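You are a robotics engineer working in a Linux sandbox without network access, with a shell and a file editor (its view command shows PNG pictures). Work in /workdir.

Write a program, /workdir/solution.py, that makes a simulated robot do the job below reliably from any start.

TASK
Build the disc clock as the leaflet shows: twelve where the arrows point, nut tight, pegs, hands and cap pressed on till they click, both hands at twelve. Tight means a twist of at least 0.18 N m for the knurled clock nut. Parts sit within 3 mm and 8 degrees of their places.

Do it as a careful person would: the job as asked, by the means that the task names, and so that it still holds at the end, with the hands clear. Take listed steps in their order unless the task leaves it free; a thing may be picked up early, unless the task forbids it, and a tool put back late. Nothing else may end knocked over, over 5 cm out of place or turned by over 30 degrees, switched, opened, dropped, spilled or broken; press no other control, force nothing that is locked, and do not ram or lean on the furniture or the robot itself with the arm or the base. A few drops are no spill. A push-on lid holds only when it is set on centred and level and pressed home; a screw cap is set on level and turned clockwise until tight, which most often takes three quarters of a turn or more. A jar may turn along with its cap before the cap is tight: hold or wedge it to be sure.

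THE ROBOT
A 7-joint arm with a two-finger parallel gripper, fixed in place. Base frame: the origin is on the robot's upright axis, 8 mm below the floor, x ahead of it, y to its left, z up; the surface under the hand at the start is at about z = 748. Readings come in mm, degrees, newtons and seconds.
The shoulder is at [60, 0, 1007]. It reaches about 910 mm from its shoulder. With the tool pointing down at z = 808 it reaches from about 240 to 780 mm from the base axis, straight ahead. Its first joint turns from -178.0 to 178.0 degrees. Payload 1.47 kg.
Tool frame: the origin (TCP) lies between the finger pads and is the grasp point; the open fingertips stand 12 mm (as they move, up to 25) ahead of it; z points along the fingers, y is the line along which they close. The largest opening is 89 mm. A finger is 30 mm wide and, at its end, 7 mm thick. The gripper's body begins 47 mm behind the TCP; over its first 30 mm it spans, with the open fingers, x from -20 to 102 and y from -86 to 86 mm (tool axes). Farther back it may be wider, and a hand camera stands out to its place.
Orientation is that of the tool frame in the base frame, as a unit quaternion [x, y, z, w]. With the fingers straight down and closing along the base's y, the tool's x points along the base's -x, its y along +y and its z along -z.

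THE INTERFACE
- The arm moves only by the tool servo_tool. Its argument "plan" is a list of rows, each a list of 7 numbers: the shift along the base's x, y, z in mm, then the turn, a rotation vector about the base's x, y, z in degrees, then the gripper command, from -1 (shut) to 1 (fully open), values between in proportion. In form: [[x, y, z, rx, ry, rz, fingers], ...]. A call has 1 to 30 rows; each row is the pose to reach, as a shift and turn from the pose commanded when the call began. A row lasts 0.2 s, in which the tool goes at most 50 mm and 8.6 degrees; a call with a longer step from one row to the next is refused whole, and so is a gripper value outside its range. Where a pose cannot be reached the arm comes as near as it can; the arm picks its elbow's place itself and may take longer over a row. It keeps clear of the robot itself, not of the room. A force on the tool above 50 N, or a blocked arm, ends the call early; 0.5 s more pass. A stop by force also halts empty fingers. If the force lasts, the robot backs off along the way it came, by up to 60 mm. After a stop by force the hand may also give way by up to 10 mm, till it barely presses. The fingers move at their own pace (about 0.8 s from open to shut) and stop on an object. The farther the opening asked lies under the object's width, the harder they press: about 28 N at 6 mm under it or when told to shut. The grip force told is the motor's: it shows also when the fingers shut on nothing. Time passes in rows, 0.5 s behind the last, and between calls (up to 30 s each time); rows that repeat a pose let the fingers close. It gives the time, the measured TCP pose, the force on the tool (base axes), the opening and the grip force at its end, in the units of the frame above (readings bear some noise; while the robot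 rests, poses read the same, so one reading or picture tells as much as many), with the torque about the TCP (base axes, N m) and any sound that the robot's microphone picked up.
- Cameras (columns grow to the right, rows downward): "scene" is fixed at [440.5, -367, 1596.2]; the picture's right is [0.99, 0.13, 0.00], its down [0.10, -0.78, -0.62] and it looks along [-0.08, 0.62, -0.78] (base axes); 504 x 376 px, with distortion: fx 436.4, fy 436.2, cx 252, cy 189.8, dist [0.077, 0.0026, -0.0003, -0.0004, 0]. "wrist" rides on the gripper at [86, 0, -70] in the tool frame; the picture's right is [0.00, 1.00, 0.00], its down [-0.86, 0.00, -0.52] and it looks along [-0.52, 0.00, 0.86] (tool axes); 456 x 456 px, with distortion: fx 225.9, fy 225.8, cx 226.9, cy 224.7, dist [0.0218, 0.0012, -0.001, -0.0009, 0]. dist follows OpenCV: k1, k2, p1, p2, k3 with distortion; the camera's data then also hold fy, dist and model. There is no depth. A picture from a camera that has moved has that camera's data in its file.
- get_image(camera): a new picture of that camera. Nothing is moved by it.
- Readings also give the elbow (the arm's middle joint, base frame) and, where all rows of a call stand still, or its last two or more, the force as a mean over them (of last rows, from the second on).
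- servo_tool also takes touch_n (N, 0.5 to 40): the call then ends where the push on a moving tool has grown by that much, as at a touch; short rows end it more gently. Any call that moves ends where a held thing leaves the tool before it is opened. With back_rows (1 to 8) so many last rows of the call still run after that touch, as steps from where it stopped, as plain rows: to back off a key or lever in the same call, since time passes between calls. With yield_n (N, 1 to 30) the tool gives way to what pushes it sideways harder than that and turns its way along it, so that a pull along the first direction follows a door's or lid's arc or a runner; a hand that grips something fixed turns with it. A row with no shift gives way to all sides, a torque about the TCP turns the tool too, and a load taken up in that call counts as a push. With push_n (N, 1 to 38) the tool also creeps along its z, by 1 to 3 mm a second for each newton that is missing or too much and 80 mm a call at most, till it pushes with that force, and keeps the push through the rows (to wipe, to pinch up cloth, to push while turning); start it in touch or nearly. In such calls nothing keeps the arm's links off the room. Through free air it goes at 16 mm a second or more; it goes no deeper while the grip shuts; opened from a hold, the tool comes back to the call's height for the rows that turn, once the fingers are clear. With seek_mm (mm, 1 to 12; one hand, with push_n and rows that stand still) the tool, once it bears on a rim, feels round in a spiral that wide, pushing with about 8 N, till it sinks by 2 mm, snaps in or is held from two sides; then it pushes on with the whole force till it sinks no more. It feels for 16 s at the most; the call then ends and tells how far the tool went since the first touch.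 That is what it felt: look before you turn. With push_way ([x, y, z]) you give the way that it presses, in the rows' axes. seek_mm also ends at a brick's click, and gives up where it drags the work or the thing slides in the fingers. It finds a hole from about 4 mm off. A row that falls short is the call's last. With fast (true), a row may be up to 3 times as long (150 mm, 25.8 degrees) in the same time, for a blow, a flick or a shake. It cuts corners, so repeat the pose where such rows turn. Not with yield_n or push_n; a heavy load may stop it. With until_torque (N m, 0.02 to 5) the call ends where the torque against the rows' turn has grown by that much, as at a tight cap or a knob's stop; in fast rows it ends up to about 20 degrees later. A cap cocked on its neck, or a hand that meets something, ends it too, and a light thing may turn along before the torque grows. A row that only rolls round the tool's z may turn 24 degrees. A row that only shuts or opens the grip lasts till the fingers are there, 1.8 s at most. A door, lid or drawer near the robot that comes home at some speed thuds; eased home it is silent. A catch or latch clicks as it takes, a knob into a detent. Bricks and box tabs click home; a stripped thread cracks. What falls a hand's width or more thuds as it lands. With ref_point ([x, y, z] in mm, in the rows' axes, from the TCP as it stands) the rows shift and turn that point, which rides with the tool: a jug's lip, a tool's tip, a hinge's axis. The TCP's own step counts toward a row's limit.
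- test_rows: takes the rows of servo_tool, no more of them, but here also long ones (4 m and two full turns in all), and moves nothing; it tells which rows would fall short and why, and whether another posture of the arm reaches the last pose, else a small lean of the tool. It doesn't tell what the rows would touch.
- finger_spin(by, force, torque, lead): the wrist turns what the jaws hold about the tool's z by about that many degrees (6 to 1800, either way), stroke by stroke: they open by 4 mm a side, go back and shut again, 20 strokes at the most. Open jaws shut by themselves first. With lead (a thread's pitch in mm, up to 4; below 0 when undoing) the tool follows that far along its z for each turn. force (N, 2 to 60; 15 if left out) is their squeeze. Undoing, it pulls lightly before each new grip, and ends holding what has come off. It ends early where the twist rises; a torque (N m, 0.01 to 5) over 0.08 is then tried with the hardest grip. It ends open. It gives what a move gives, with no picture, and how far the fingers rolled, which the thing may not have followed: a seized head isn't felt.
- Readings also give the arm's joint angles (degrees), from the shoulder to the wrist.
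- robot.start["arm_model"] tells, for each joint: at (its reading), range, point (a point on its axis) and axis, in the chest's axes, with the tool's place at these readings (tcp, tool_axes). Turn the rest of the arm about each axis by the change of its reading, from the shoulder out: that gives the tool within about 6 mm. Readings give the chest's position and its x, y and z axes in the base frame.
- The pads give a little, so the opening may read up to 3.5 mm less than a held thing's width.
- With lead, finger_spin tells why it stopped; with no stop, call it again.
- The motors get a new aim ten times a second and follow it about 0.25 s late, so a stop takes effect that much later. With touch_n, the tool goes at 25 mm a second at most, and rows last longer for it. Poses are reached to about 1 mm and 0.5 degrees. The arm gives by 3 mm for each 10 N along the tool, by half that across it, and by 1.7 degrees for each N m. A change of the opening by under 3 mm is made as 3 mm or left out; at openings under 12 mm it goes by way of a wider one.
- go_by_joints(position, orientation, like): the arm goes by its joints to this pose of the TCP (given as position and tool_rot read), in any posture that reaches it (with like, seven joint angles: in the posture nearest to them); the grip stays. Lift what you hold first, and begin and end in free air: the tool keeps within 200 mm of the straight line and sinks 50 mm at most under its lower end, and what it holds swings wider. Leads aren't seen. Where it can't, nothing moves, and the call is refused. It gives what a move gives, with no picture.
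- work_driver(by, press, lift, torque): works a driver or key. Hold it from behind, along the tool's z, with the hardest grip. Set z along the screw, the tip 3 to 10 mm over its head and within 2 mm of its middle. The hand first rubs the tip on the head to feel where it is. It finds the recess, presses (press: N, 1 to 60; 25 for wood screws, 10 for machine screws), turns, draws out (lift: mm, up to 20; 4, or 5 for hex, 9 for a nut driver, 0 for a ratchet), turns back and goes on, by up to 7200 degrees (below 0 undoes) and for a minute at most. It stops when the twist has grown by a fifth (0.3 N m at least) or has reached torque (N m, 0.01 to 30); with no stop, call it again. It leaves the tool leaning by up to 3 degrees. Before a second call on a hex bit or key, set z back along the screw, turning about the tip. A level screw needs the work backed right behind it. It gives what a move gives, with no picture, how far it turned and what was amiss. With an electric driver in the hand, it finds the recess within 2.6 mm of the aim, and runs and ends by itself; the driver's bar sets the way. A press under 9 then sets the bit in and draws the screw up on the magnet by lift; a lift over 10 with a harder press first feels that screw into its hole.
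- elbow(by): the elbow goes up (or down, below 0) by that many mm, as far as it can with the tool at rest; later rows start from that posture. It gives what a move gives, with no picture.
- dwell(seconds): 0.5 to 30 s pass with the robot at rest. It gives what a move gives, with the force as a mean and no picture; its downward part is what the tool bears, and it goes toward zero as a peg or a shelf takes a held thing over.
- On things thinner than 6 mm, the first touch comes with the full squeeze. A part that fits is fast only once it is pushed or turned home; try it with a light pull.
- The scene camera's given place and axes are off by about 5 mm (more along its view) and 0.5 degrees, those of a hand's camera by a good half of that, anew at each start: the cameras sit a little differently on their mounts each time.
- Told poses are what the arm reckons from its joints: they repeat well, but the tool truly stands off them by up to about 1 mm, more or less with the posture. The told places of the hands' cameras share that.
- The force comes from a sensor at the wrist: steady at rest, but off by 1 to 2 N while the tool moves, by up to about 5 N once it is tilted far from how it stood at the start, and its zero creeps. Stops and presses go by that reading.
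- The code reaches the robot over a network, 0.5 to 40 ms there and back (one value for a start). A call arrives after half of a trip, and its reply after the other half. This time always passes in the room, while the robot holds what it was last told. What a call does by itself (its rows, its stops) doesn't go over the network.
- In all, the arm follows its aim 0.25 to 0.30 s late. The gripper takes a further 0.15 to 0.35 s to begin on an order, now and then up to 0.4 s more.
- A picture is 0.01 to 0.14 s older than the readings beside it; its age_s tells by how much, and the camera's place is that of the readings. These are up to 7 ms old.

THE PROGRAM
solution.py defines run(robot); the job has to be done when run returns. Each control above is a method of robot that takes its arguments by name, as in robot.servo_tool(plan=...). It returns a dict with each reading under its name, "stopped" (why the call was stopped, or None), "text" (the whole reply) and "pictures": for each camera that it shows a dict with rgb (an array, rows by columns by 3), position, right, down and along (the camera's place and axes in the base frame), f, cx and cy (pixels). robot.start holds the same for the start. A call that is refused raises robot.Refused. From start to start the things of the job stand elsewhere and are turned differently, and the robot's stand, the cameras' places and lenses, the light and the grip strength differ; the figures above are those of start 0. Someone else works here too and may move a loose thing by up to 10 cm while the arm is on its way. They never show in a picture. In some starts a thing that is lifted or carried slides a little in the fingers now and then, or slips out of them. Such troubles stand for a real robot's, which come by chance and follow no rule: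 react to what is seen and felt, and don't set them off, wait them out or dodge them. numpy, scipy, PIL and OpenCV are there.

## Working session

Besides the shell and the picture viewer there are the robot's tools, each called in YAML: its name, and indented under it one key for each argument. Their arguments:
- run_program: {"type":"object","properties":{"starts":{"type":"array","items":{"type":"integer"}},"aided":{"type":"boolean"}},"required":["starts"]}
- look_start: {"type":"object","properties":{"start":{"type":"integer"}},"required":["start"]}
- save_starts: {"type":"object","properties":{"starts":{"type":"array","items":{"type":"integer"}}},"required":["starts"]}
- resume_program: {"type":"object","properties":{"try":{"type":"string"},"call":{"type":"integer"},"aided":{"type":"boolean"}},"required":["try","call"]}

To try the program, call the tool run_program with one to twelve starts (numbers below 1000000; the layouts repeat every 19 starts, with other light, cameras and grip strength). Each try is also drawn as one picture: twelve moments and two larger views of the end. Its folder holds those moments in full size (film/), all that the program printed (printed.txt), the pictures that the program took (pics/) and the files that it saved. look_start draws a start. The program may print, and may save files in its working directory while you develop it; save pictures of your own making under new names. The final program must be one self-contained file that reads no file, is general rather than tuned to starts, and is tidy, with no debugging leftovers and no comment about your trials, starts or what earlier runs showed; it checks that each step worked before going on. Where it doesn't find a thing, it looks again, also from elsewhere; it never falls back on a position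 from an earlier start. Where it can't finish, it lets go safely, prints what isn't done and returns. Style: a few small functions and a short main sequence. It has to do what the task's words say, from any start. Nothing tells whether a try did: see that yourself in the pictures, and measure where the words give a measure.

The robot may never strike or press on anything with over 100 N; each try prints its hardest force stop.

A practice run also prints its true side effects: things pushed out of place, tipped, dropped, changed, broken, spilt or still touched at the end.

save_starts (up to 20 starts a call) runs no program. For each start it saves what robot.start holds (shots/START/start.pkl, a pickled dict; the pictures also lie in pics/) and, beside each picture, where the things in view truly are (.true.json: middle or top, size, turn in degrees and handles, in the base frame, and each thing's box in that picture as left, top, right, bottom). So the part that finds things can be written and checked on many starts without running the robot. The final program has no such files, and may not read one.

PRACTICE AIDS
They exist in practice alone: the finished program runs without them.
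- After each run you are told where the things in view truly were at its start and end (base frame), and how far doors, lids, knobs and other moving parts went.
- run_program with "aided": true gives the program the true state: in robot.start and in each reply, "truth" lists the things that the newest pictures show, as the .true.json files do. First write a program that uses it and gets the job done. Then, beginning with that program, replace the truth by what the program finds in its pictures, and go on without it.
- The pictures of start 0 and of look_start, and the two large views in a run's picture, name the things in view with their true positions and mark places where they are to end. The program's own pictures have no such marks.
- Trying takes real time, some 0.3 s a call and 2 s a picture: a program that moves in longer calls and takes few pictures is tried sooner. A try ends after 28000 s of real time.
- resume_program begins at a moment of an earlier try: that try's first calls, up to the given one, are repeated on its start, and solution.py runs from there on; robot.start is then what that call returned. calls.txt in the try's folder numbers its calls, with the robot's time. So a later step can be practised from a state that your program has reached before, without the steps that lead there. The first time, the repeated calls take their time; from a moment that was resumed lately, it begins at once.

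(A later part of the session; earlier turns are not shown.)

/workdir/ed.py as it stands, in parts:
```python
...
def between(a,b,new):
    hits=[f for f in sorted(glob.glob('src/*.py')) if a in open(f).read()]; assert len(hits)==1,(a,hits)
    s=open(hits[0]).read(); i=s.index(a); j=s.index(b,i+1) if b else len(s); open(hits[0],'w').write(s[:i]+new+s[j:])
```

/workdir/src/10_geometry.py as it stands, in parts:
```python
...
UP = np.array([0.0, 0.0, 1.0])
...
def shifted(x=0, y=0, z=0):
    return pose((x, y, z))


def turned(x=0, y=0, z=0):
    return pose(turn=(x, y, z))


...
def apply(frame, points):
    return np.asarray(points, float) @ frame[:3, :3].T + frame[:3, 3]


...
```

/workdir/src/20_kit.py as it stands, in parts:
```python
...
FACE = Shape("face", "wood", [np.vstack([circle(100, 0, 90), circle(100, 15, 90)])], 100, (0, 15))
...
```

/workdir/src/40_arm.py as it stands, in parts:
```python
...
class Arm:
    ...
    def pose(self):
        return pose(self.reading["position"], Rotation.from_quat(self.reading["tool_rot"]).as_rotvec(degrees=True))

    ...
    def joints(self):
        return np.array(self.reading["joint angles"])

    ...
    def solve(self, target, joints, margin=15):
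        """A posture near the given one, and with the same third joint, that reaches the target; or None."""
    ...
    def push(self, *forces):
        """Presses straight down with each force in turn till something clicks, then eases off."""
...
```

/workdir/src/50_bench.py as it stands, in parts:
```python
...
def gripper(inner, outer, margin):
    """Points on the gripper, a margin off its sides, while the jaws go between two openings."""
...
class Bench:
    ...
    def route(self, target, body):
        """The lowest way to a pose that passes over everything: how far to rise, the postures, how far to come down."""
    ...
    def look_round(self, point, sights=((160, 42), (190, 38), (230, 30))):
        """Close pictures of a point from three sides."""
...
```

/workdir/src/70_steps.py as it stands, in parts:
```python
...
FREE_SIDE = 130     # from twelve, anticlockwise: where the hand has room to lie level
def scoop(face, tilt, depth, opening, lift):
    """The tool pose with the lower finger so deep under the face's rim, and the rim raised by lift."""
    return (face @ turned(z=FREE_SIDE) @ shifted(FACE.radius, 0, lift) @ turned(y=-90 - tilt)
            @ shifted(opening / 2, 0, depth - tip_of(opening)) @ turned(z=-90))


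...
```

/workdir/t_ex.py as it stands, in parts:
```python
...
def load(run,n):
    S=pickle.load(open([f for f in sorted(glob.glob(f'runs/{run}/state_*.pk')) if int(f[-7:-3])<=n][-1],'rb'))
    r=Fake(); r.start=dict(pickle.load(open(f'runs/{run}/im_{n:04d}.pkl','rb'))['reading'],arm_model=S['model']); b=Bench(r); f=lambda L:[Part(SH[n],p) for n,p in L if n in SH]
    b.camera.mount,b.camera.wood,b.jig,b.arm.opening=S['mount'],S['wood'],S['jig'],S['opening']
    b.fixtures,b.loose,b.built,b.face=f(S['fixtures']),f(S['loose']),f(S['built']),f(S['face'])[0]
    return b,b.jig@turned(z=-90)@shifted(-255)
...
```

```bash
cd /workdir && cat src/70_steps.py; echo ------; cat e1.py; echo -----; cat ed.py; cat mk.py
```

```text
# ---------------------------------------------------------------- the face

FREE_SIDE = 130     # from twelve, anticlockwise: where the hand has room to lie level


def scoop(face, tilt, depth, opening, lift):
    """The tool pose with the lower finger so deep under the face's rim, and the rim raised by lift."""
    return (face @ turned(z=FREE_SIDE) @ shifted(FACE.radius, 0, lift) @ turned(y=-90 - tilt)
            @ shifted(opening / 2, 0, depth - tip_of(opening)) @ turned(z=-90))


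def measure_face(bench):
    views = bench.look_round(apply(bench.face.pose, FACE.height * UP + [0, 12, 0]), [(200, 25), (240, 25)])
    face, match = fit(DIAL, bench.face.pose, views, [10, 10, 8, 3, 3, 5], (12, 8, 5, 3, 2, 2))
    if match < 0.5:
        raise Trouble("the face is not where it was")
    bench.face.pose = toward_twelve(face, views)
    return bench.face.pose


def clear_the_way(bench):
    """Moves the parts aside that the face would cover or the level hand would touch."""
    lane = apply(turned(z=FREE_SIDE) @ shifted(200), block(220, 100, 1))
    reserved = [Part(Shape("room for the face", "wood", [circle(126, 5), lane + 5 * UP]), placed(frame, [*frame[:2, 3], bench.jig[2, 3]]))
                for frame in (bench.jig, bench.face.pose)]
    room = Relief(reserved, bench.jig[:3, 3])
    for _ in range(12):
        in_the_way = [part for part in bench.loose if room.under(part.middle) > room.table + 1]
        if not in_the_way:
            return
        rearrange(bench, bench.examine(in_the_way[0]), reserved)


def lift_face(bench):
    """Slides a finger under the face's rim, levels the hand and shuts it; gives the face's pose in the hand."""
    arm, face = bench.arm, bench.face.pose
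    outward = (face @ turned(z=FREE_SIDE))[:3, 0]
    bench.travel(pose(45 * outward) @ scoop(face, 31, 23, 34, -1.5), 34)
    bench.expect_free(arm.move(scoop(face, 31, 23, 34, -1.5), step=8, rest=2))
    arm.move(scoop(face, 30, 23, 34, 4), pose(-3 * outward) @ scoop(face, 10, 23, 20, 29), opening=[34, 20], step=4, rest=2)
    if abs(arm.grip(0) - FACE.height) > 4:
        raise Trouble("the fingers missed the face")
    arm.move(scoop(face, 0, 23, 15, 70), step=10, rest=2)
    return inv(scoop(face, 0, 23, 15, 0)) @ face


def lower_face(bench, held, seat):
    """Brings the face over the spindle, lets it tip onto the jig and draws the finger out from under it."""
    arm = bench.arm
    for height in (64, 58):
        seen, match = fit(FACE, arm.pose @ held, [bench.look()], [8, 8, 1, 1, 1, 0], (12, 8, 5, 3, 2))
        held = inv(arm.pose) @ seen
        arm.move(shifted(z=height) @ seat @ inv(held), step=20, rest=3)
    arm.move(shifted(z=22) @ seat @ inv(held), step=2, rest=2, touch_n=4)
    lift, depth = (inv(seat) @ arm.pose @ held)[2, 3], FACE.radius - norm(apply(inv(held), 25 * UP)[:2])
    if lift > 35:
        raise Trouble("the face does not go over the spindle")
    arm.move(scoop(seat, 3, depth, 20, lift), opening=20, rest=3)
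    arm.move(scoop(seat, 13, depth, 26, 13), opening=26, step=2, rest=1)
    away = pose(50 * (seat @ turned(z=FREE_SIDE))[:3, 0]) @ arm.pose
    while arm.move(away, step=4) and "left the tool" in arm.reading["stopped"]:
        pass
    bench.face.pose = seat


def mount_face(bench, attempt):
    seat = bench.jig @ shifted(z=JIG.height)
    clear_the_way(bench)
    measure_face(bench)
    lower_face(bench, lift_face(bench), seat)
    error = abs(step_between(seat, measure_face(bench)))
    if (error > [4, 4, 2.5, 1.5, 1.5, 6]).any():
        raise Trouble("the face does not sit on the movement")


# ---------------------------------------------------------------- the small parts

SEARCH = sorted(product(range(-2, 3), repeat=2), key=norm)[:21]


@dataclass
class Step:
    shape: Shape
    height: float       # of the seated part's foot over the face
    entry: float        # how far over its seat the part first meets the hole or the spindle
    started: float      # how near to its seat it has to be before it is let go
    force: float        # with which it is pushed there
    hour: int = 0       # of a peg


def seat_of(bench, step):
    if step.hour:
        return bench.face.pose @ turned(z=-30 * step.hour) @ shifted(83, 0, FACE.height + step.height)
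    axis = next((part for part in bench.built if part.shape is NUT), bench.face).middle
    return placed(bench.jig, [*axis[:2], bench.face.pose[2, 3] + FACE.height + step.height])


def inspect_spindle(bench, step):
    """Finds the spindle's axis anew, as the movement has play in its jig; gives the step's part if it is on it."""
    seat = seat_of(bench, step)
    views = bench.look_round(bench.face.middle + 40 * UP)
    for nut in (part for part in bench.built if part.shape is NUT):
        nut.pose, _ = fit(NUT, nut.pose, views, [3, 3, 1, 0, 0, 0], visible=bench.relief([nut]).in_sight)
    guesses = [shifted(z=rise) @ seat @ pose(step.shape.middle, (roll, 0, 0)) @ pose(-step.shape.middle)
               for rise in (0, 5) for roll in (0, 180)[:1 + bool(step.shape.length)]]
    part = Part(step.shape, *best_fit(step.shape, guesses, views, [1, 1, 4, 5, 5, 15], (10, 6, 4, 3, 2)))
    return part if part.match > 0.5 and part.pose[2, 3] > seat[2, 3] - 2.5 else None


def choose(bench, shape, seat):
    """The loose part of that kind to take next: one on the face, then those that lie, then the nearest."""
    for wide in (False, True, None):
        parts = [part for part in bench.loose if part.shape is shape]
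        if parts:
            return min(parts, key=lambda part: (apart(part.middle, bench.face.middle) > FACE.radius,
                                                tilt_of(part.pose) < UPRIGHT, apart(part.middle, seat[:3, 3])))
        if wide is not None:
            bench.scan(wide)
    raise Trouble(f"no {shape.name} is to be seen")


def is_started(part, step, seat):
    off = inv(seat) @ part.pose
    return (norm(off[:2, 3]) < 3 and off[2, 3] < step.started + 1 and tilt_of(off) < 25
            and (not part.shape.length or abs(bearing(off[:, 0])) < 4))


def insert(bench, step, seat):
    """Starts the held part on its way into the hole or down the spindle, and lets it go."""
    arm, held = bench.arm, bench.held
    bench.travel(shifted(z=step.entry + 20) @ seat @ inv(held.pose))
    view = bench.look()
    if step.hour:
        hole, match = fit(HOLE, shifted(z=step.entry) @ seat, [view], [3, 3, 0, 0, 0, 0], (8, 5, 3, 2))
        seat = shifted(z=-step.entry) @ hole
    seen, match = fit(held.shape, arm.pose @ held.pose, [view], [2, 0.1, 0.1, 0, 0, 2], (8, 5, 3, 2), axes=arm.pose)
    clicks, height = arm.clicks, step.entry + 4
    for x, y in SEARCH:
        aim = shifted(x, y) @ seat @ inv(held.pose)
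        bench.expect_free(arm.move(shifted(z=height) @ aim, step=6, rest=1))
        arm.move(shifted(z=step.started - 1) @ aim, step=1.5, rest=1, touch_n=3)
        arm.push(step.force)
        bench.expect_free(None)
        height = (arm.pose @ held.pose)[2, 3] - seat[2, 3]
        if height < step.started or arm.clicks > clicks:
            return let_go(bench)
        height += 4
        arm.move(shifted(z=4) @ arm.pose)
    raise Trouble(f"the {held.shape.name} does not go on")


def tighten(bench, nut, seat):
    arm = bench.arm
    tool = placed(pointing(arm.outward(nut.middle)), [*nut.middle[:2], seat[2, 3] + tip_of(26) + 3.5])
    for _ in range(5):
        bench.travel(shifted(z=8) @ tool, 36)
        arm.move(tool, step=4)
        arm.call("finger_spin", by=900, force=15, torque=0.25, lead=0.75)
        if "torque asked" in arm.reading["text"]:
            return
    raise Trouble("the nut does not get tight")


def top_of(bench, part, seat):
    """Where the middle of a started part's top is. A peg may lean in its hole once it is let go."""
    top = part.shape.height * UP
    if part.shape in (RED_PEG, BROWN_PEG):
        bench.travel(shifted(z=HOVER) @ placed(pointing(bearing(bench.arm.pose[:, 0])), part.middle + 20 * UP), WIDEST)
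        seen, match = fit(part.shape, part.pose, [bench.look()], [0.3, 0.3, 0.5, 15, 15, 0], (10, 6, 4, 3, 2), pivot=2 * UP)
        part.pose = seen if match > 0.4 else part.pose
    return apply(part.pose, top)


def press(bench, part, seat):
    """Presses a part home with the fingertips, which stand astride the spindle where that sticks out."""
    arm, clicks = bench.arm, bench.arm.clicks
    opening, top = 9 if part.shape.length else 0, top_of(bench, part, seat)
    tool = placed(pointing(bearing(arm.pose[:, 0])), top + tip_of(opening) * UP)
    bench.travel(shifted(z=6) @ tool, opening)
    arm.move(shifted(z=-3) @ tool, step=2, touch_n=2)
    if tilt_of(part.pose) > 4:
        righted = pose((apply(part.pose, 2 * UP) - top) * [1, 1, 0]) @ arm.pose
        arm.move(arm.pose, arm.pose, arm.pose, righted, step=1, rest=2, push_n=3, push_way=[0, 0, -1])
    arm.push(12, 17, 23, 30, 38)
    if opening:
        arm.grip(20)
    if arm.clicks == clicks:
        raise Trouble(f"the {part.shape.name} did not click")


def fetch(bench, part, seat):
    """Takes the part upright, once it has been stood up or moved as needed; gives the seat, turned to suit the grip."""
    for _ in range(5):
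        if tilt_of(part.pose) < UPRIGHT:
            part.pose, relief = pose(part.middle - part.shape.middle, (0, 0, bearing(part.pose[:, 0]))), bench.relief([part])
            for grasp in grasps(bench, part, True, (0, 6, 12)):
                place = way_down(bench, relief, part, grasp, [shifted(z=1) @ seat], not part.shape.length)
                if place is not None:
                    pick(bench, part, grasp)
                    return shifted(z=-1) @ place
        part = bench.examine(rearrange(bench, part))
    raise Trouble(f"the {part.shape.name} cannot be set upright")


def mount(bench, attempt, step):
    clicks, part = bench.arm.clicks, None if step.hour else inspect_spindle(bench, step)
    seat = seat_of(bench, step)
    if part:
        bench.loose = [part] + [other for other in bench.loose if other.shape is not step.shape]
    else:
        part = bench.examine(choose(bench, step.shape, seat))
    if not is_started(part, step, seat):
        part = insert(bench, step, fetch(bench, part, seat))
    if step.shape is NUT:
        tighten(bench, part, seat)
    elif step.shape is not DISC and bench.arm.clicks == clicks:
        press(bench, part, seat)
    bench.loose.remove(part)
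    bench.built.append(Part(step.shape, seat))
    if step.shape in (DISC, NUT):
        measure_face(bench)


STEPS = ([Step(DISC, 0, 35, 2, 4), Step(NUT, 6, 29, 6, 3)]
         + [Step(RED_PEG, -6, 6, 4.4, 11, hour) for hour in (12, 3, 6, 9)]
         + [Step(BROWN_PEG, -6, 6, 4.4, 11, hour) for hour in (1, 2, 11, 4, 10, 5, 7, 8)]
         + [Step(HOUR_HAND, 15, 20, 5.5, 10), Step(MINUTE_HAND, 22.5, 12.5, 7, 10), Step(CAP, 30, 5, 3, 10)])


def persist(action, bench, *arguments, tries=6):
    for attempt in range(tries):
        try:
            return action(bench, attempt, *arguments)
        except Trouble:
            if bench.held:
                part = Part(bench.held.shape, bench.arm.pose @ bench.held.pose)
                set_down(bench, pose(free_spots(bench, part)[0] - part.lowest) @ part.pose)
            if attempt == tries - 1:
                raise


def build(bench):
    persist(survey, bench, tries=3)
    persist(mount_face, bench, tries=2)
    for step in STEPS:
        persist(mount, bench, step)
    bench.look_round(bench.face.middle + 45 * UP, [(200, 25), (240, 25)])


def run(robot):
    bench = Bench(robot)
    try:
        build(bench)
    except Trouble as trouble:
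        print("Not done:", trouble)
------
from ed import *
rep('''    def solve(self, target, joints):
        """A posture near the given one, and with the same third joint, that reaches the target; or None."""
        low, high = (self.model["range"] + [15, -15]).T
''','''    def solve(self, target, joints, margin=15):
        """A posture near the given one, and with the same third joint, that reaches the target; or None."""
        low, high = (self.model["range"] + [margin, -margin]).T
''')
rep('np.minimum(low, joints), np.maximum(high, joints))','low, high)')
rep('''            if joints is not None and abs(joints[4]) < 115:
''','''            if joints is not None and abs(joints[4]) < 115 and self.chain(joints)[0][3, 0] > self.shoulder[0] - ELBOW_ROOM:
''')
rep('''AIM_STEPS = ''','''ELBOW_ROOM = 65                                     # how far the elbow may go behind the shoulder
AIM_STEPS = ''')
rep('arm.solve(shifted(z=lift) @ end, joints))','arm.solve(shifted(z=lift) @ end, joints, margin))')
rep('for end, joints in ((arm.pose, arm.joints), (target, posture))]','for end, joints, margin in ((arm.pose, arm.joints, -15), (target, posture, 10))]')
between('    def jump(self, target, joints):','    def grip(','''    def jump(self, target, joints):
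        """Goes by the joints; where that is refused, leads the tool along the same way."""
        try:
            return self.call("go_by_joints", position=target[:3, 3].tolist(), like=joints.tolist(),
                             orientation=Rotation.from_matrix(target[:3, :3]).as_quat().tolist())
        except Trouble:
            return self.move(*[self.chain(between)[2] for between in np.linspace(self.joints, joints, 16)[1:-1]], target, step=25, rest=3)

''')
between('    def push(self, *forces):','@lru_cache','''    def push(self, *forces):
        """Presses straight down with each force in turn till something clicks, then eases off; gives the deepest pose."""
        clicks = self.clicks
        for force in forces:
            if self.clicks == clicks:
                self.move(self.pose, rest=6, push_n=force, push_way=[0, 0, -1], yield_n=1)
        deepest = self.pose
        self.move(self.pose, rest=6, push_n=1, push_way=[0, 0, -1], yield_n=1)
        return deepest

    def unload(self):
        """Takes the last strain off a held part, which would else spring out of its seat when it is let go."""
        self.move(shifted(z=1) @ self.pose, rest=1)
        self.move(self.pose, rest=6, yield_n=1)
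        self.move(shifted(z=1) @ self.pose, rest=1)


''')
rep('''        arm.push(step.force)
        bench.expect_free(None)
        height = (arm.pose @ held.pose)[2, 3] - seat[2, 3]
        if height < step.started or arm.clicks > clicks:
            return let_go(bench)
        height += 4
        arm.move(shifted(z=4) @ arm.pose)
''','''        height = (arm.push(step.force) @ held.pose)[2, 3] - seat[2, 3]
        bench.expect_free(None)
        if height < step.started or arm.clicks > clicks:
            arm.unload()
            return let_go(bench)
        arm.move(shifted(z=4) @ arm.pose, rest=1)
        height = (arm.pose @ held.pose)[2, 3] - seat[2, 3]
''')
rep('Step(RED_PEG, -6, 6, 4.4, 11, hour)','Step(RED_PEG, -6, 6, 4, 10, hour)')
rep('Step(BROWN_PEG, -6, 6, 4.4, 11, hour)','Step(BROWN_PEG, -6, 6, 4, 10, hour)')
-----
import glob
def rep(a,b,n=1):
    hits=[f for f in sorted(glob.glob('src/*.py')) if a in open(f).read()]
    assert len(hits)==1 and open(hits[0]).read().count(a)==n,(a,hits)
    s=open(hits[0]).read(); open(hits[0],'w').write(s.replace(a,b))
def between(a,b,new):
    hits=[f for f in sorted(glob.glob('src/*.py')) if a in open(f).read()]; assert len(hits)==1,(a,hits)
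    s=open(hits[0]).read(); i=s.index(a); j=s.index(b,i+1) if b else len(s); open(hits[0],'w').write(s[:i]+new+s[j:])
import sys,glob,base64
# mk.py final | mk.py [state.pk] [stop=N] [skip=a,b]
s=''.join(open(f).read() for f in sorted(glob.glob('src/*.py')))
A=sys.argv[1:]; O=dict(a.split('=') for a in A if '=' in a); F=[a for a in A if a.endswith('.pk')]
if 'final' not in A:
    s+=open('dev/spy.py').read()+f"STOP={O.get('stop',999)}\nSKIP=[{O.get('skip','')}]\n"
    s+=f'STATE=pickle.loads(base64.b64decode({base64.b64encode(open(F[0],"rb").read())!r}))\n' if F else 'STATE=None\n'
    s+=open('dev/hook.py').read()+''.join(open(a).read() for a in A if a.endswith('.py'))
open('solution.py','w').write(s); compile(s,'solution.py','exec')
```

```bash
cd /workdir && python - <<'E'
s=open('e1.py').read()
i=s.index("between('    def push(self")
t="from ed import *\n"+s[i:].replace("'@lru_cache'","None")
open('e2.py','w').write(t)
E
python e2.py && tail -25 src/40_arm.py && cat dev/spy.py dev/hook.py; cat L D; cat t_plan.py t_common.py; ls runs | tail -20; nproc
```

```text
                             orientation=Rotation.from_matrix(target[:3, :3]).as_quat().tolist())
        except Trouble:
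            return self.move(*[self.chain(between)[2] for between in np.linspace(self.joints, joints, 16)[1:-1]], target, step=25, rest=3)

    def grip(self, opening):
        self.move(self.pose, opening=opening, rest=2)
        return self.reading["width"]

    def push(self, *forces):
        """Presses straight down with each force in turn till something clicks, then eases off; gives the deepest pose."""
        clicks = self.clicks
        for force in forces:
            if self.clicks == clicks:
                self.move(self.pose, rest=6, push_n=force, push_way=[0, 0, -1], yield_n=1)
        deepest = self.pose
        self.move(self.pose, rest=6, push_n=1, push_way=[0, 0, -1], yield_n=1)
        return deepest

    def unload(self):
        """Takes the last strain off a held part, which would else spring out of its seat when it is let go."""
        self.move(shifted(z=1) @ self.pose, rest=1)
        self.move(self.pose, rest=6, yield_n=1)
        self.move(shifted(z=1) @ self.pose, rest=1)


import sys, pickle, time, base64, traceback
np.set_printoptions(suppress=True,linewidth=200,precision=1)
LOG=open('log.txt','w')
def log(*a): print(*a,file=LOG,flush=True)
class Spy:
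    SKIP=('time','position','tool_rot','wrist_','width','gripper_force','joint','elbow','chest','truth','mean force')
    def __init__(s,robot): s.r=robot; s.start=robot.start; s.Refused=robot.Refused; s.n=0; s.K=np.eye(4); s.last=robot.start; s.truth=None
    def __getattr__(s,name):
        def f(**kw):
            s.n+=1
            a={k:(len(v) if k=='plan' else np.round(v,1).tolist() if k in('push_way','like') else v) for k,v in kw.items() if k not in('position','orientation')}
            try: r=getattr(s.r,name)(**kw)
            except s.Refused as e: log(f'#{s.n}',name,a,'REFUSED',e); raise
            s.truth=r.get('truth')
            if name=='get_image':
                r['reading']={k:v for k,v in s.last.items() if k not in('pictures','truth')}; pickle.dump(r,open(f'im_{s.n:04d}.pkl','wb')); log(f'#{s.n} image')
            elif 'position' in r:
                s.last=r
                log(f'#{s.n}',name[:5],a or '',f"t{r['time']:.0f}",apply(s.K,r['position']),'F',s.K[:3,:3]@r['wrist_force'],'w',r['width'],'q',np.round(r['joint angles']).astype(int)[[2,4,6]],s.near(r),' | '.join(l for l in r['text'].split('\n') if not l.startswith(s.SKIP)))
            else: log(f'#{s.n}',name,r['text'])
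            return r
        return f
    def near(s,r):
        if not r.get('truth'): return ''
        T=pose(r['position'],Rotation.from_quat(r['tool_rot']).as_rotvec(degrees=True)); tip=apply(T,[0,0,22])
        t=min(r['truth'],key=lambda t:norm(t['centre']-tip)-(15 if 'hand' in t['name'] else 0))
        if norm(t['centre']-tip)>70: return ''
        return f"<{t['name'][6:11]} {apply(s.K,t['centre'])} in{apply(inv(T),t['centre'])} tilt {t['tilt']}/{180-tilt_of(T):.0f}>"
import functools
_B=[None]; R=None
def _K(): return inv(_B[0].jig@turned(z=-90)@shifted(-255))
def pd(p): return f'{p.shape.name} {apply(_K(),p.middle)} t{tilt_of(p.pose):.0f} y{bearing((_K()@p.pose)[:,0 if tilt_of(p.pose)<5 or p.shape.length else 2]):.0f} m{p.match:.2f}'
def tru(p):
    if not R.truth: return ''
    c=apply(p.pose,(p.shape.corners.min(0)+p.shape.corners.max(0))/2); T=[t for t in R.truth if p.shape.name in t['name']]
    if not T: return '<->'
    t=min(T,key=lambda t:norm(t['centre']-c)); return f"<true{_K()[:3,:3]@(t['centre']-c)} t{t['tilt']}>"
def hook(owner,name,after=None,before=None):
    d=globals() if owner is None else None; f=d[name] if d else getattr(owner,name)
    @functools.wraps(f)
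    def g(*a,**k):
        if before: before(*a,**k)
        r=f(*a,**k)
        if after: after(r,*a,**k)
        return r
    if d: d[name]=g
    else: setattr(owner,name,g)
SH={s.name:s for s in list(globals().values()) if isinstance(s,Shape)}
def _save(action,b,*a,**k):
    f=lambda L:[(p.shape.name,p.pose) for p in L if p]
    log(f'=== {action.__name__} {[(s.shape.name,s.hour) for s in a if isinstance(s,Step)]} call {R.n} cpu {time.process_time():.0f} real {time.time()-T0:.0f}')
    pickle.dump(dict(n=R.n,k=_N[0],mount=b.camera.mount,wood=b.camera.wood,jig=b.jig,fixtures=f(b.fixtures),loose=f(b.loose),built=f(b.built),face=f([b.face]),opening=b.arm.opening,model=R.start['arm_model']),open(f'state_{R.n:04d}.pk','wb'))
_N=[0]; _persist=persist
def persist(action,b,*a,**k):
    _N[0]+=1
    if STATE and _N[0]<STATE['k']: return
    if _N[0]>STOP or _N[0] in SKIP: return
    _save(action,b,*a); return _persist(action,b,*a,**k)
def _init(r,b,robot):
    _B[0]=b
    if STATE:
        S=STATE; f=lambda L:[Part(SH[n],p) for n,p in L]
        b.camera.mount,b.camera.wood,b.jig,b.arm.opening=S['mount'],S['wood'],S['jig'],S['opening']
        b.fixtures,b.loose,b.built,b.face=f(S['fixtures']),f(S['loose']),f(S['built']),f(S['face'])[0]; R.K=_K()
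hook(Bench,'__init__',_init)
hook(Trouble,'__init__',lambda r,e,m:log('!!! TROUBLE',m,'call',R.n))
hook(None,'find_fixtures',lambda *a:setattr(R,'K',_K()))
hook(Bench,'scan',lambda r,b,*a:log('scan',len(b.loose),'; '.join(pd(p) for p in b.loose if len(b.loose)+len(b.built)!=17)))
hook(Bench,'examine',lambda r,b,p:log('examined',pd(r),tru(r),'im',R.n))
hook(None,'pick',lambda r,b,p,g:log(f'picked sc{g.score:.2f} o{g.opening-g.width} lean{180-tilt_of(g.tool):.0f} w{b.arm.reading["width"]} at',apply(b.held.pose,p.shape.middle),tru(Part(p.shape,b.arm.pose@b.held.pose))))
hook(None,'let_go',lambda r,b:log('let go',pd(r),tru(r)))
hook(None,'measure_face',lambda r,b:log('face',pd(b.face),tru(b.face)))
def _push(r,arm,*f):
    b=_B[0]; p=Part(b.held.shape,arm.pose@b.held.pose) if b.held else None
    log(' push',f,'clicks',arm.clicks,*((apply(_K(),p.pose[:3,3]),tru(p)) if p else (apply(_K(),arm.pose[:3,3]),R.near(R.last))))
hook(Arm,'push',_push)
def _fit(r,shape,where,*a,**k):
    who=sys._getframe(2).f_code.co_name
    if who not in('refined','best_fit','<listcomp>','find_fixtures'):
        d=step_between(where,r[0]); log(f' fit {who} {shape.name} {_K()[:3,:3]@d[:3]} {d[3:] if norm(d[3:])>.5 else ""} m{r[1]:.2f}')
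hook(None,'fit',_fit)
_run=run
def run(robot):
    global R,T0
    T0=time.time(); R=Spy(robot)
    if STATE: R.start=dict(R.start,arm_model=STATE['model']); R.n=STATE['n']
    try: _run(R)
    except Exception: log(traceback.format_exc()); raise
    log(f'END call {R.n} cpu {time.process_time():.0f} real {time.time()-T0:.0f}')
hook(None,'inspect_spindle',lambda r,b,s:log('on spindle',r and pd(r)))
hook(None,'best_fit',lambda r,sh,*a:log(' best_fit',pd(Part(sh,*r))) if sh in SMALL_PARTS else 0)
#!/bin/bash
for d in $(ls -d runs/$1*); do echo "##### $d"; grep -v '^#' $d/log.txt | cut -c1-${2:-220}; tail -4 $d/printed.txt; done
#!/bin/bash
# D run from to [width]: per-call details
sed -n "/^#$2 /,/^#$3 /p" runs/$1/log.txt | sed "s/, .push_way.: \[0, 0, -1\]//; s/'//g; s/stopped in row \([0-9]*\): the force on the tool changed.*/TOUCH\1/; s/; the commanded pose.*//; s/  */ /g; s/servo {plan: /{/" | cut -c1-${4:-200}
exec(open('t_common.py').read())
class Fake: pass
class Done(Exception): pass
def pick(bench,part,grasp): global G; G=grasp
def set_down(bench,place): raise Done(place)
def gd(part,g):
    h=inv(g.tool)@part.pose; m=apply(h,part.shape.middle); return f'[sc{g.score:.2f} o{g.opening-g.width} lean{180-tilt_of(g.tool):.0f} x{m[0]:.0f} d{tip_of(g.width)-m[2]:.1f}]'
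for s in map(int,sys.argv[1:]):
    r=Fake(); r.start=pickle.load(open(f'shots/{s}/start.pkl','rb')); b=Bench(r); K=inv(kitframe(s))
    cam,face,fx,rel=world(s); b.camera=cam; b.jig=fx[0].pose; b.fixtures=fx+[Part(RAILS,face@shifted(z=-25))]; b.face=Part(FACE,face)
    b.take_stock(views(cam,s,'zone'),fx[2].pose[:3,3],330); print('==',s,len(b.loose))
    b.face=Part(FACE,b.jig@shifted(z=30.7)); t00=time.time()
    for step in STEPS:
        t0=time.time(); seat=seat_of(b,step); part=choose(b,step.shape,seat); relief=b.relief([part]); place=None
        o=f'{part.shape.name} {apply(K,part.middle).round().astype(int)} t{tilt_of(part.pose):.0f} '
        sides=[sd for sd in range(-140,141,20) if b.vantage(b.relief(),np.r_[part.middle[:2],b.relief().under(part.middle)],sd,((160,42),(190,38),(230,30))) is not None]
        if tilt_of(part.pose)<15:
            part.pose = pose(part.middle - part.shape.middle, (0, 0, bearing(part.pose[:, 0])))
            for g in grasps(b,part,True,(0,6,12)):
                place=way_down(b,relief,part,g,[shifted(z=1)@seat],not step.shape.length)
                if place is not None: break
        if place is None:
            try: rearrange(b,part)
            except Done as d:
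                p=d.args[0]; T=p@inv(part.pose)@G.tool
                print('  ',o,gd(part,G),'->',(K@p)[:3,3].round().astype(int),f't{tilt_of(p):.0f}',b.arm.posture(T).round().astype(int)[3:],f'{time.time()-t0:.0f}s',len(sides))
            except Trouble as e: print('  ',o,'TROUBLE',e)
        elif g.score<.75 or len(sides)<9: print('  ',o,gd(part,g),'direct',len(sides))
        b.loose.remove(part); b.built.append(Part(step.shape,seat))
    print(f'{time.time()-t00:.0f}s')
import glob,pickle,time,sys
for f in sorted(glob.glob('src/*.py')): exec(compile(open(f).read(),f,'exec'))
np.set_printoptions(suppress=True,linewidth=200,precision=2)
CAL=pickle.load(open('cal0.pkl','rb'))
def replies(s,pat=''): return [pickle.load(open(f,'rb')) for f in sorted(glob.glob(f'data/{s}/*{pat}.pkl'))]
TC=np.eye(4); TC[:3,:3]=np.array([[0,1,0],[-.8559,0,-.5171],[-.5171,0,.8559]]).T; TC[:3,3]=[86,-.6,-70.1]
def mkview(cam,p,w=89):
    v=View(cam,p); T=v.told@inv(TC); tip=np.sqrt(55**2-(w/2-9)**2)-30
    return View(cam,p,[apply(T,np.vstack([lattice([-16,16],[s*w/2,s*(w/2+7)],tip),lattice([-16,16],[s*w/2,s*(w/2+45)],-45)])) for s in (-1,1)]+[apply(T,lattice([-20,24],[-60,60],[-47,-70]))])
def views(cam,s,pat=''): return [mkview(cam,r['pictures']['wrist']) for r in replies(s,pat)]
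def kitframe(s): x=CAL[s]; return pose(x[:3]-[0,0,40],(0,0,x[3]))
def truth(s):
    T={}
    for r in replies(s):
        for t in r['truth']: T[(t['name'],tuple(t['centre']))]=t
    return list(T.values())
def draw(view,items,centre=None,half=40,sc=3,colour=None):
    im=view.lens['rgb'][:,:,::-1] if colour is None else np.dstack([(view.likeness(colour)*127+128).astype('u1')]*3)
    im=cv2.resize(im,None,fx=sc,fy=sc,interpolation=cv2.INTER_CUBIC)
    for sh,T in items:
        for u in view.pixels(outline(sh,T,view)[0]): cv2.circle(im,tuple(int(round(a)) for a in (u+.5)*sc-.5),0 if sc<3 else 1,(255,255,0),-1)
    if centre is None: return im
    u=np.clip(view.pixels(centre),0,455)*sc; return cv2.getRectSubPix(im,(int(2*half*sc),)*2,(int(u[0]),int(u[1])))
def sheet(ims,cols,f='v/a.png'):
    ims=ims+[0*ims[0]]*(-len(ims)%cols); cv2.imwrite(f,np.vstack([np.hstack(ims[i:i+cols]) for i in range(0,len(ims),cols)]))
def rview(cam,run,n):
    r=pickle.load(open(glob.glob(f'runs/{run:03d}*/im_{n:04d}.pkl')[0] if isinstance(run,int) else f'runs/{run}/im_{n:04d}.pkl','rb')); v=mkview(cam,r['pictures']['wrist'],r['reading']['width']); v.r=r; return v
NM={'small brown peg':BROWN_PEG,'large red peg':RED_PEG}
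def shape_of(t): return NM.get(t['name']) or [s for s in [*SMALL_PARTS,FACE] if s.name in t['name']][0]
def world(s):
    mount,wood,face,res=pickle.load(open(f'data/sv{s}.pk','rb')); cam=Camera(mount,wood)
    if res['tray'][:3,0]@res['jig'][:3,0]<0: res['tray']=res['tray']@turned(z=180)
    fx=[Part(JIG,res['jig']),Part(MOVEMENT,res['jig']),Part(PEG_BOARD,res['peg board']),Part(TRAY,res['tray']),Part(POSTS,res['tray']),Part(KEEP_OUT,res['jig'])]
    return cam,face,fx,Relief(fx,res['jig'][:3,3])
def describe(s,part,m):
    K=inv(kitframe(s)); c=apply(part.pose,(part.shape.corners.min(0)+part.shape.corners.max(0))/2)
    T=[t for t in truth(s) if norm(t['centre']-c)<15]
    o=f'{part.shape.name} {np.round(apply(K,c)).astype(int)} t{tilt_of(part.pose):.0f} m{m:.2f}'
    return o,(T[0] if T else None),c
021_start3
022_start1
022_start5
023_start1
024_start1
025_start21
025_start22
025_start24
025_start25
025_start26
025_start27
025_start29
025_start30
025_start32
025_start33
025_start35
025_start37
026_start25
027_start33
028_start33
2
```

View /workdir/start0/pics/000_scene.png

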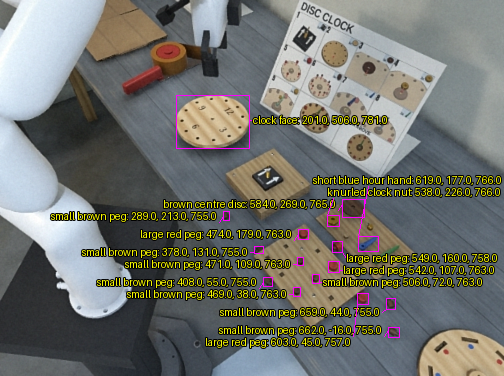

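```bash
cd /workdir && grep -h -E 'fit insert [^h]' runs/025*/log.txt runs/022*/log.txt | cut -c12-90 | sort | awk '{printf "%s;", $0} END {print ""}' | sed 's/  */ /g'; echo; grep -E 'TROUBLE' runs/025*/log.txt runs/022*/log.txt | grep -E 'moved|where it was|slipped' | cut -c6-120; ./L 025_start30 200 | tail -22
```

```text
 brown peg [ 0. -0.1 -0. ] m0.34; brown peg [ 0.1 -0.4 0. ] m0.47; brown peg [ 0.1 -1.1 0. ] m0.32; brown peg [ 0.1 -1.1 0. ] m0.40; brown peg [ 0.4 -0.7 -0. ] m0.50; brown peg [-0.1 -1.2 0. ] m0.39; brown peg [-0.1 -1.2 0. ] m0.52; brown peg [-0.2 -2.3 0. ] m0.29; brown peg [-0.7 -1.3 0. ] m0.49; centre disc [ 0. -0.5 -0.1] m0.44; centre disc [ 0. -0.7 -0.1] m0.44; centre disc [ 0. -0.9 -0. ] m0.33; centre disc [ 0.1 -1.6 -0.1] m0.63; centre disc [-0.1 -1.1 -0.1] [ 0. -0. 0.5] m0.48; centre disc [-0.1 -1.7 -0.1] m0.64; centre disc [-0.2 -0.6 -0.1] m0.72; centre disc [-0.3 -1.4 -0. ] m0.81; centre disc [-0.3 -1.6 -0.1] m0.49; nut [ 0. -0.7 0.1] m0.70; nut [-0.1 -0.5 -0. ] m0.86; nut [-0.1 -0.8 -0. ] m0.77; nut [-0.1 -1.2 -0. ] m0.81; nut [-0.1 -1.2 -0. ] m0.85; nut [-0.1 -1.2 -0. ] m0.87; nut [-0.2 -1.1 -0. ] m0.87; nut [-0.4 -1.2 0. ] m0.83; red peg [ 0. 0.1 -0. ] m0.52; red peg [ 0. -0.4 -0. ] m0.73; red peg [ 0. 0. -0.] m0.50; red peg [ 0. 0. -0.] m0.58; red peg [ 0.1 -0.5 -0. ] m0.71; red peg [ 0.1 -0.8 -0. ] m0.67; red peg [ 0.3 0.3 -0. ] m0.46; red peg [ 0.3 0.4 -0. ] m0.46; red peg [-0. -0.1 -0. ] m0.45; red peg [-0.1 -0.4 -0. ] m0.43; red peg [-0.1 -0.5 -0. ] m0.59; red peg [-0.2 -0.8 -0. ] m0.50; red peg [-0.5 -0.5 -0. ] m0.60;

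025_start21/log.txt:!!! TROUBLE the nut is not where it was call 139
025_start25/log.txt:!!! TROUBLE the arm refused a move: it found no way there; nothing moved call 66
025_start25/log.txt:!!! TROUBLE the arm refused a move: it found no way there; nothing moved call 76
025_start27/log.txt:!!! TROUBLE the arm refused a move: it found no way there; nothing moved call 67
025_start27/log.txt:!!! TROUBLE the arm refused a move: it found no way there; nothing moved call 77
025_start29/log.txt:!!! TROUBLE the brown peg is not where it was call 320
025_start29/log.txt:!!! TROUBLE the arm refused a move: it found no way there; nothing moved call 372
025_start29/log.txt:!!! TROUBLE the arm refused a move: it found no way there; nothing moved call 393
025_start29/log.txt:!!! TROUBLE the arm refused a move: it found no way there; nothing moved call 414
025_start29/log.txt:!!! TROUBLE the arm refused a move: it found no way there; nothing moved call 435
025_start29/log.txt:!!! TROUBLE the arm refused a move: it found no way there; nothing moved call 456
025_start33/log.txt:!!! TROUBLE the red peg slipped out call 169
025_start33/log.txt:!!! TROUBLE the red peg is not where it was call 358
025_start33/log.txt:!!! TROUBLE the red peg is not where it was call 429
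025_start37/log.txt:!!! TROUBLE the arm refused a move: it found no way there; nothing moved call 51
025_start37/log.txt:!!! TROUBLE the arm refused a move: it found no way there; nothing moved call 61
022_start1/log.txt:!!! TROUBLE the nut is not where it was call 116
022_start1/log.txt:!!! TROUBLE the minute hand slipped out call 713
##### runs/025_start30
=== survey [] call 0 cpu 0 real 0
 fit find_face dial [2.8 2.7 1.3]  m0.86
scan 17 
=== mount_face [] call 38 cpu 8 real 51
examined brown peg [368.1  19.5   6.7] t90 y-44 m0.89 <true[ 0.3 -0.5  0.7] t90> im 44
 fit pick brown peg [-0.3  0.2 -0. ]  m0.79
picked sc1.43 o12 lean0 w18.5 at [-1.4  2.5 19.4] <true[ 0.1 -0.3  0.7] t90>
let go brown peg [656.5 -76.9   7.1] t90 y26 m1.00 <true[ 0.9 -2.8  0.3] t90>
examined red peg [ 280.8 -117.9   11.6] t0 y88 m0.99 <true[-0.3 -0.3  0.3] t0> im 63
 fit pick red peg [ 0.2  0.4 -0. ]  m0.92
picked sc1.35 o12 lean0 w19.6 at [ 0.2  0.  18. ] <true[-0.  -0.4  0.3] t0>
let go red peg [124.  109.6  20.5] t0 y-102 m1.00 <true[-0.2  0.1 -8.6] t0>
 fit measure_face dial [-0.2  0.1 -0.4]  m0.88
face face [-0.3  0.6 32.1] t0 y90 m1.00 <true[-0.  -0.6  0.3] t0>
 fit lower_face face [3.8 1.9 0.4] [-0.4  0.3  0. ] m0.65
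 fit lower_face face [ 0.1 -0.1  0.5]  m0.73
!!! TROUBLE there is no free way call 97
!!! TROUBLE there is no free way call 97
END call 97 cpu 12 real 151
Not done: there is no free way
```

```bash
cd /workdir && ./D 025_start30 90 97 220; cat t_ex.py; cat sv.py; cat TF
```

```text
#90 image
 fit lower_face face [3.8 1.9 0.4] [-0.4 0.3 0. ] m0.65
#91 {16} t140 [174.1 -66.5 100.6] F [-0.5 -1. -3.2] w 15.2 q [-16 -80 91] 
#92 image
 fit lower_face face [ 0.1 -0.1 0.5] m0.73
#93 {4} t142 [173.1 -67.2 95.1] F [ 0.1 -1.2 -2.9] w 15.2 q [-15 -79 92] 
#94 {21, touch_n: 4} t147 [172.8 -67.4 59.8] F [-0.4 -0.6 -3. ] w 15.2 q [-13 -79 97] 
#95 {4} t148 [174.3 -67.3 62.8] F [-0.4 -0.7 -1.6] w 20.0 q [-14 -80 95] 
#96 {5} t150 [175.4 -66.5 57.9] F [-0.5 2.1 1.7] w 25.5 q [-17 -86 90] 
#97 {13} t153 [138. -99.1 57.3] F [-0.1 -0.4 -0.3] w 25.9 q [ -9 -73 88] 
# t_ex.py run x,y n n n : re-run take_stock on run pictures
exec(open('t_common.py').read())
class Fake: pass
SH={s.name:s for s in list(globals().values()) if isinstance(s,Shape)}
def load(run,n):
    S=pickle.load(open([f for f in sorted(glob.glob(f'runs/{run}/state_*.pk')) if int(f[-7:-3])<=n][-1],'rb'))
    r=Fake(); r.start=dict(pickle.load(open(f'runs/{run}/im_{n:04d}.pkl','rb'))['reading'],arm_model=S['model']); b=Bench(r); f=lambda L:[Part(SH[n],p) for n,p in L if n in SH]
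    b.camera.mount,b.camera.wood,b.jig,b.arm.opening=S['mount'],S['wood'],S['jig'],S['opening']
    b.fixtures,b.loose,b.built,b.face=f(S['fixtures']),f(S['loose']),f(S['built']),f(S['face'])[0]
    return b,b.jig@turned(z=-90)@shifted(-255)
def pd(p): return f'{p.shape.name} {apply(inv(K),p.middle).round(1)} t{tilt_of(p.pose):.0f} y{bearing((inv(K)@p.pose)[:,0 if tilt_of(p.pose)<5 or p.shape.length else 2]):.0f} m{p.match:.2f}'
if sys.argv[0]=='t_ex.py':
    run=sys.argv[1]; ns=list(map(int,sys.argv[3:])); b,K=load(run,ns[0]); c=apply(K,[*map(float,sys.argv[2].split(',')),8]); c[2]=b.relief(b.loose).under(c)+6
    vs=[rview(b.camera,run,n) for n in ns]; found=list(find_parts(vs,b.relief(b.loose),c,45,b.built))
    for p in found: print(pd(p))
    sheet([draw(v,[(p.shape,p.pose) for p in found],c,80,3) for v in vs],3)
# sv.py run_dir x,y,z(kit) half scale n n n ...  : crops round a kit point
exec(open('t_common.py').read())
run=sys.argv[1]; S=pickle.load(open(sorted(glob.glob(f'runs/{run}/state_*.pk'))[-1],'rb')); cam=Camera(S['mount'],S['wood']); K=S['jig']@turned(z=-90)@shifted(-255)
c=apply(K,[float(a) for a in sys.argv[2].split(',')]); half=int(sys.argv[3]); sc=float(sys.argv[4])
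ims=[draw(rview(cam,run,int(n)),[],c if half else None,half,sc) for n in sys.argv[5:]]
for im,n in zip(ims,sys.argv[5:]): cv2.putText(im,n,(3,14),0,.5,(0,255,0),1)
sheet(ims,min(len(ims),1500//ims[0].shape[1]))
(python t_find.py `seq 1 9`;python t_close.py `seq 1 9` >/tmp/c) > /tmp/a & (python t_find.py `seq 10 19`;python t_close.py `seq 10 19` >/tmp/d) >/tmp/b; wait; cat /tmp/a /tmp/b | sed 's/EXTRA \(cap\|minute hand\) [^;]*t0 m0.[7-9].//g'; cat /tmp/c /tmp/d | grep -o '^[0-9]*\|BAD[^;]*\|?... t[1-9][^;]*' | tr '\n' ';'
```

```bash
cd /workdir && cat > /tmp/a.py <<'E'
exec(open('t_ex.py').read())
b,K=load('025_start30',90); arm=b.arm
print(arm.joints)
seat=b.jig@shifted(z=30); b.face.pose=seat
T=pose(50 * (seat @ turned(z=FREE_SIDE))[:3, 0])@scoop(seat,13,20,26,13)
j=arm.joints.copy(); j[2]=-9; j=arm.solve(T,j,-15); print(j,apply(inv(K),T[:3,3]))
arm.reading=dict(arm.reading,position=T[:3,3],tool_rot=Rotation.from_matrix(T[:3,:3]).as_quat(),width=26); arm.reading['joint angles']=j
for l in (0,25,50,80,120,170): print(l,arm.solve(shifted(z=l)@T,j,-15),arm.solve(shifted(z=l)@T,j,15))
print(arm.model['range'])
b.look_from=lambda tools:print(b.route(tools[0],gripper(26,89,10)))
b.look_round(apply(seat, FACE.height * UP + [0, 12, 0]), [(200, 25), (240, 25)])
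E
python /tmp/a.py
```

```text
[ 77.8  37.9  -3.3 120.8 -58.1 100.5  70.7]
[ 66.51  16.99  -9.   162.46 -73.82  74.69  88.52] [138.71 -97.58  56.76]
0 [ 66.51  16.99  -9.   162.46 -73.82  74.69  88.52] [ 66.51  16.99  -9.   162.46 -73.82  74.69  88.52]
25 [ 66.72   9.2   -9.   164.91 -72.77  77.32  83.69] [ 66.72   9.2   -9.   164.91 -72.77  77.32  83.69]
50 [ 67.09   1.16  -9.   167.03 -71.68  80.32  78.43] None
80 [ 67.8   -8.45  -9.   168.94 -70.43  84.36  71.74] None
120 [ 69.24 -20.67  -9.   170.28 -69.04  90.38  62.58] None
170 [ 71.71 -33.58  -9.   169.83 -68.24  98.39  51.7 ] None
[[-175.  175.]
 [-116.  118.]
 [-175.  175.]
 [  -3.  181.]
 [-175.  175.]
 [ -95.  178.]
 [-175.  175.]]
(80, [array([-12.4 , -14.3 ,   0.  , 138.98,   0.  ,  55.31, 100.22])], 25)
```

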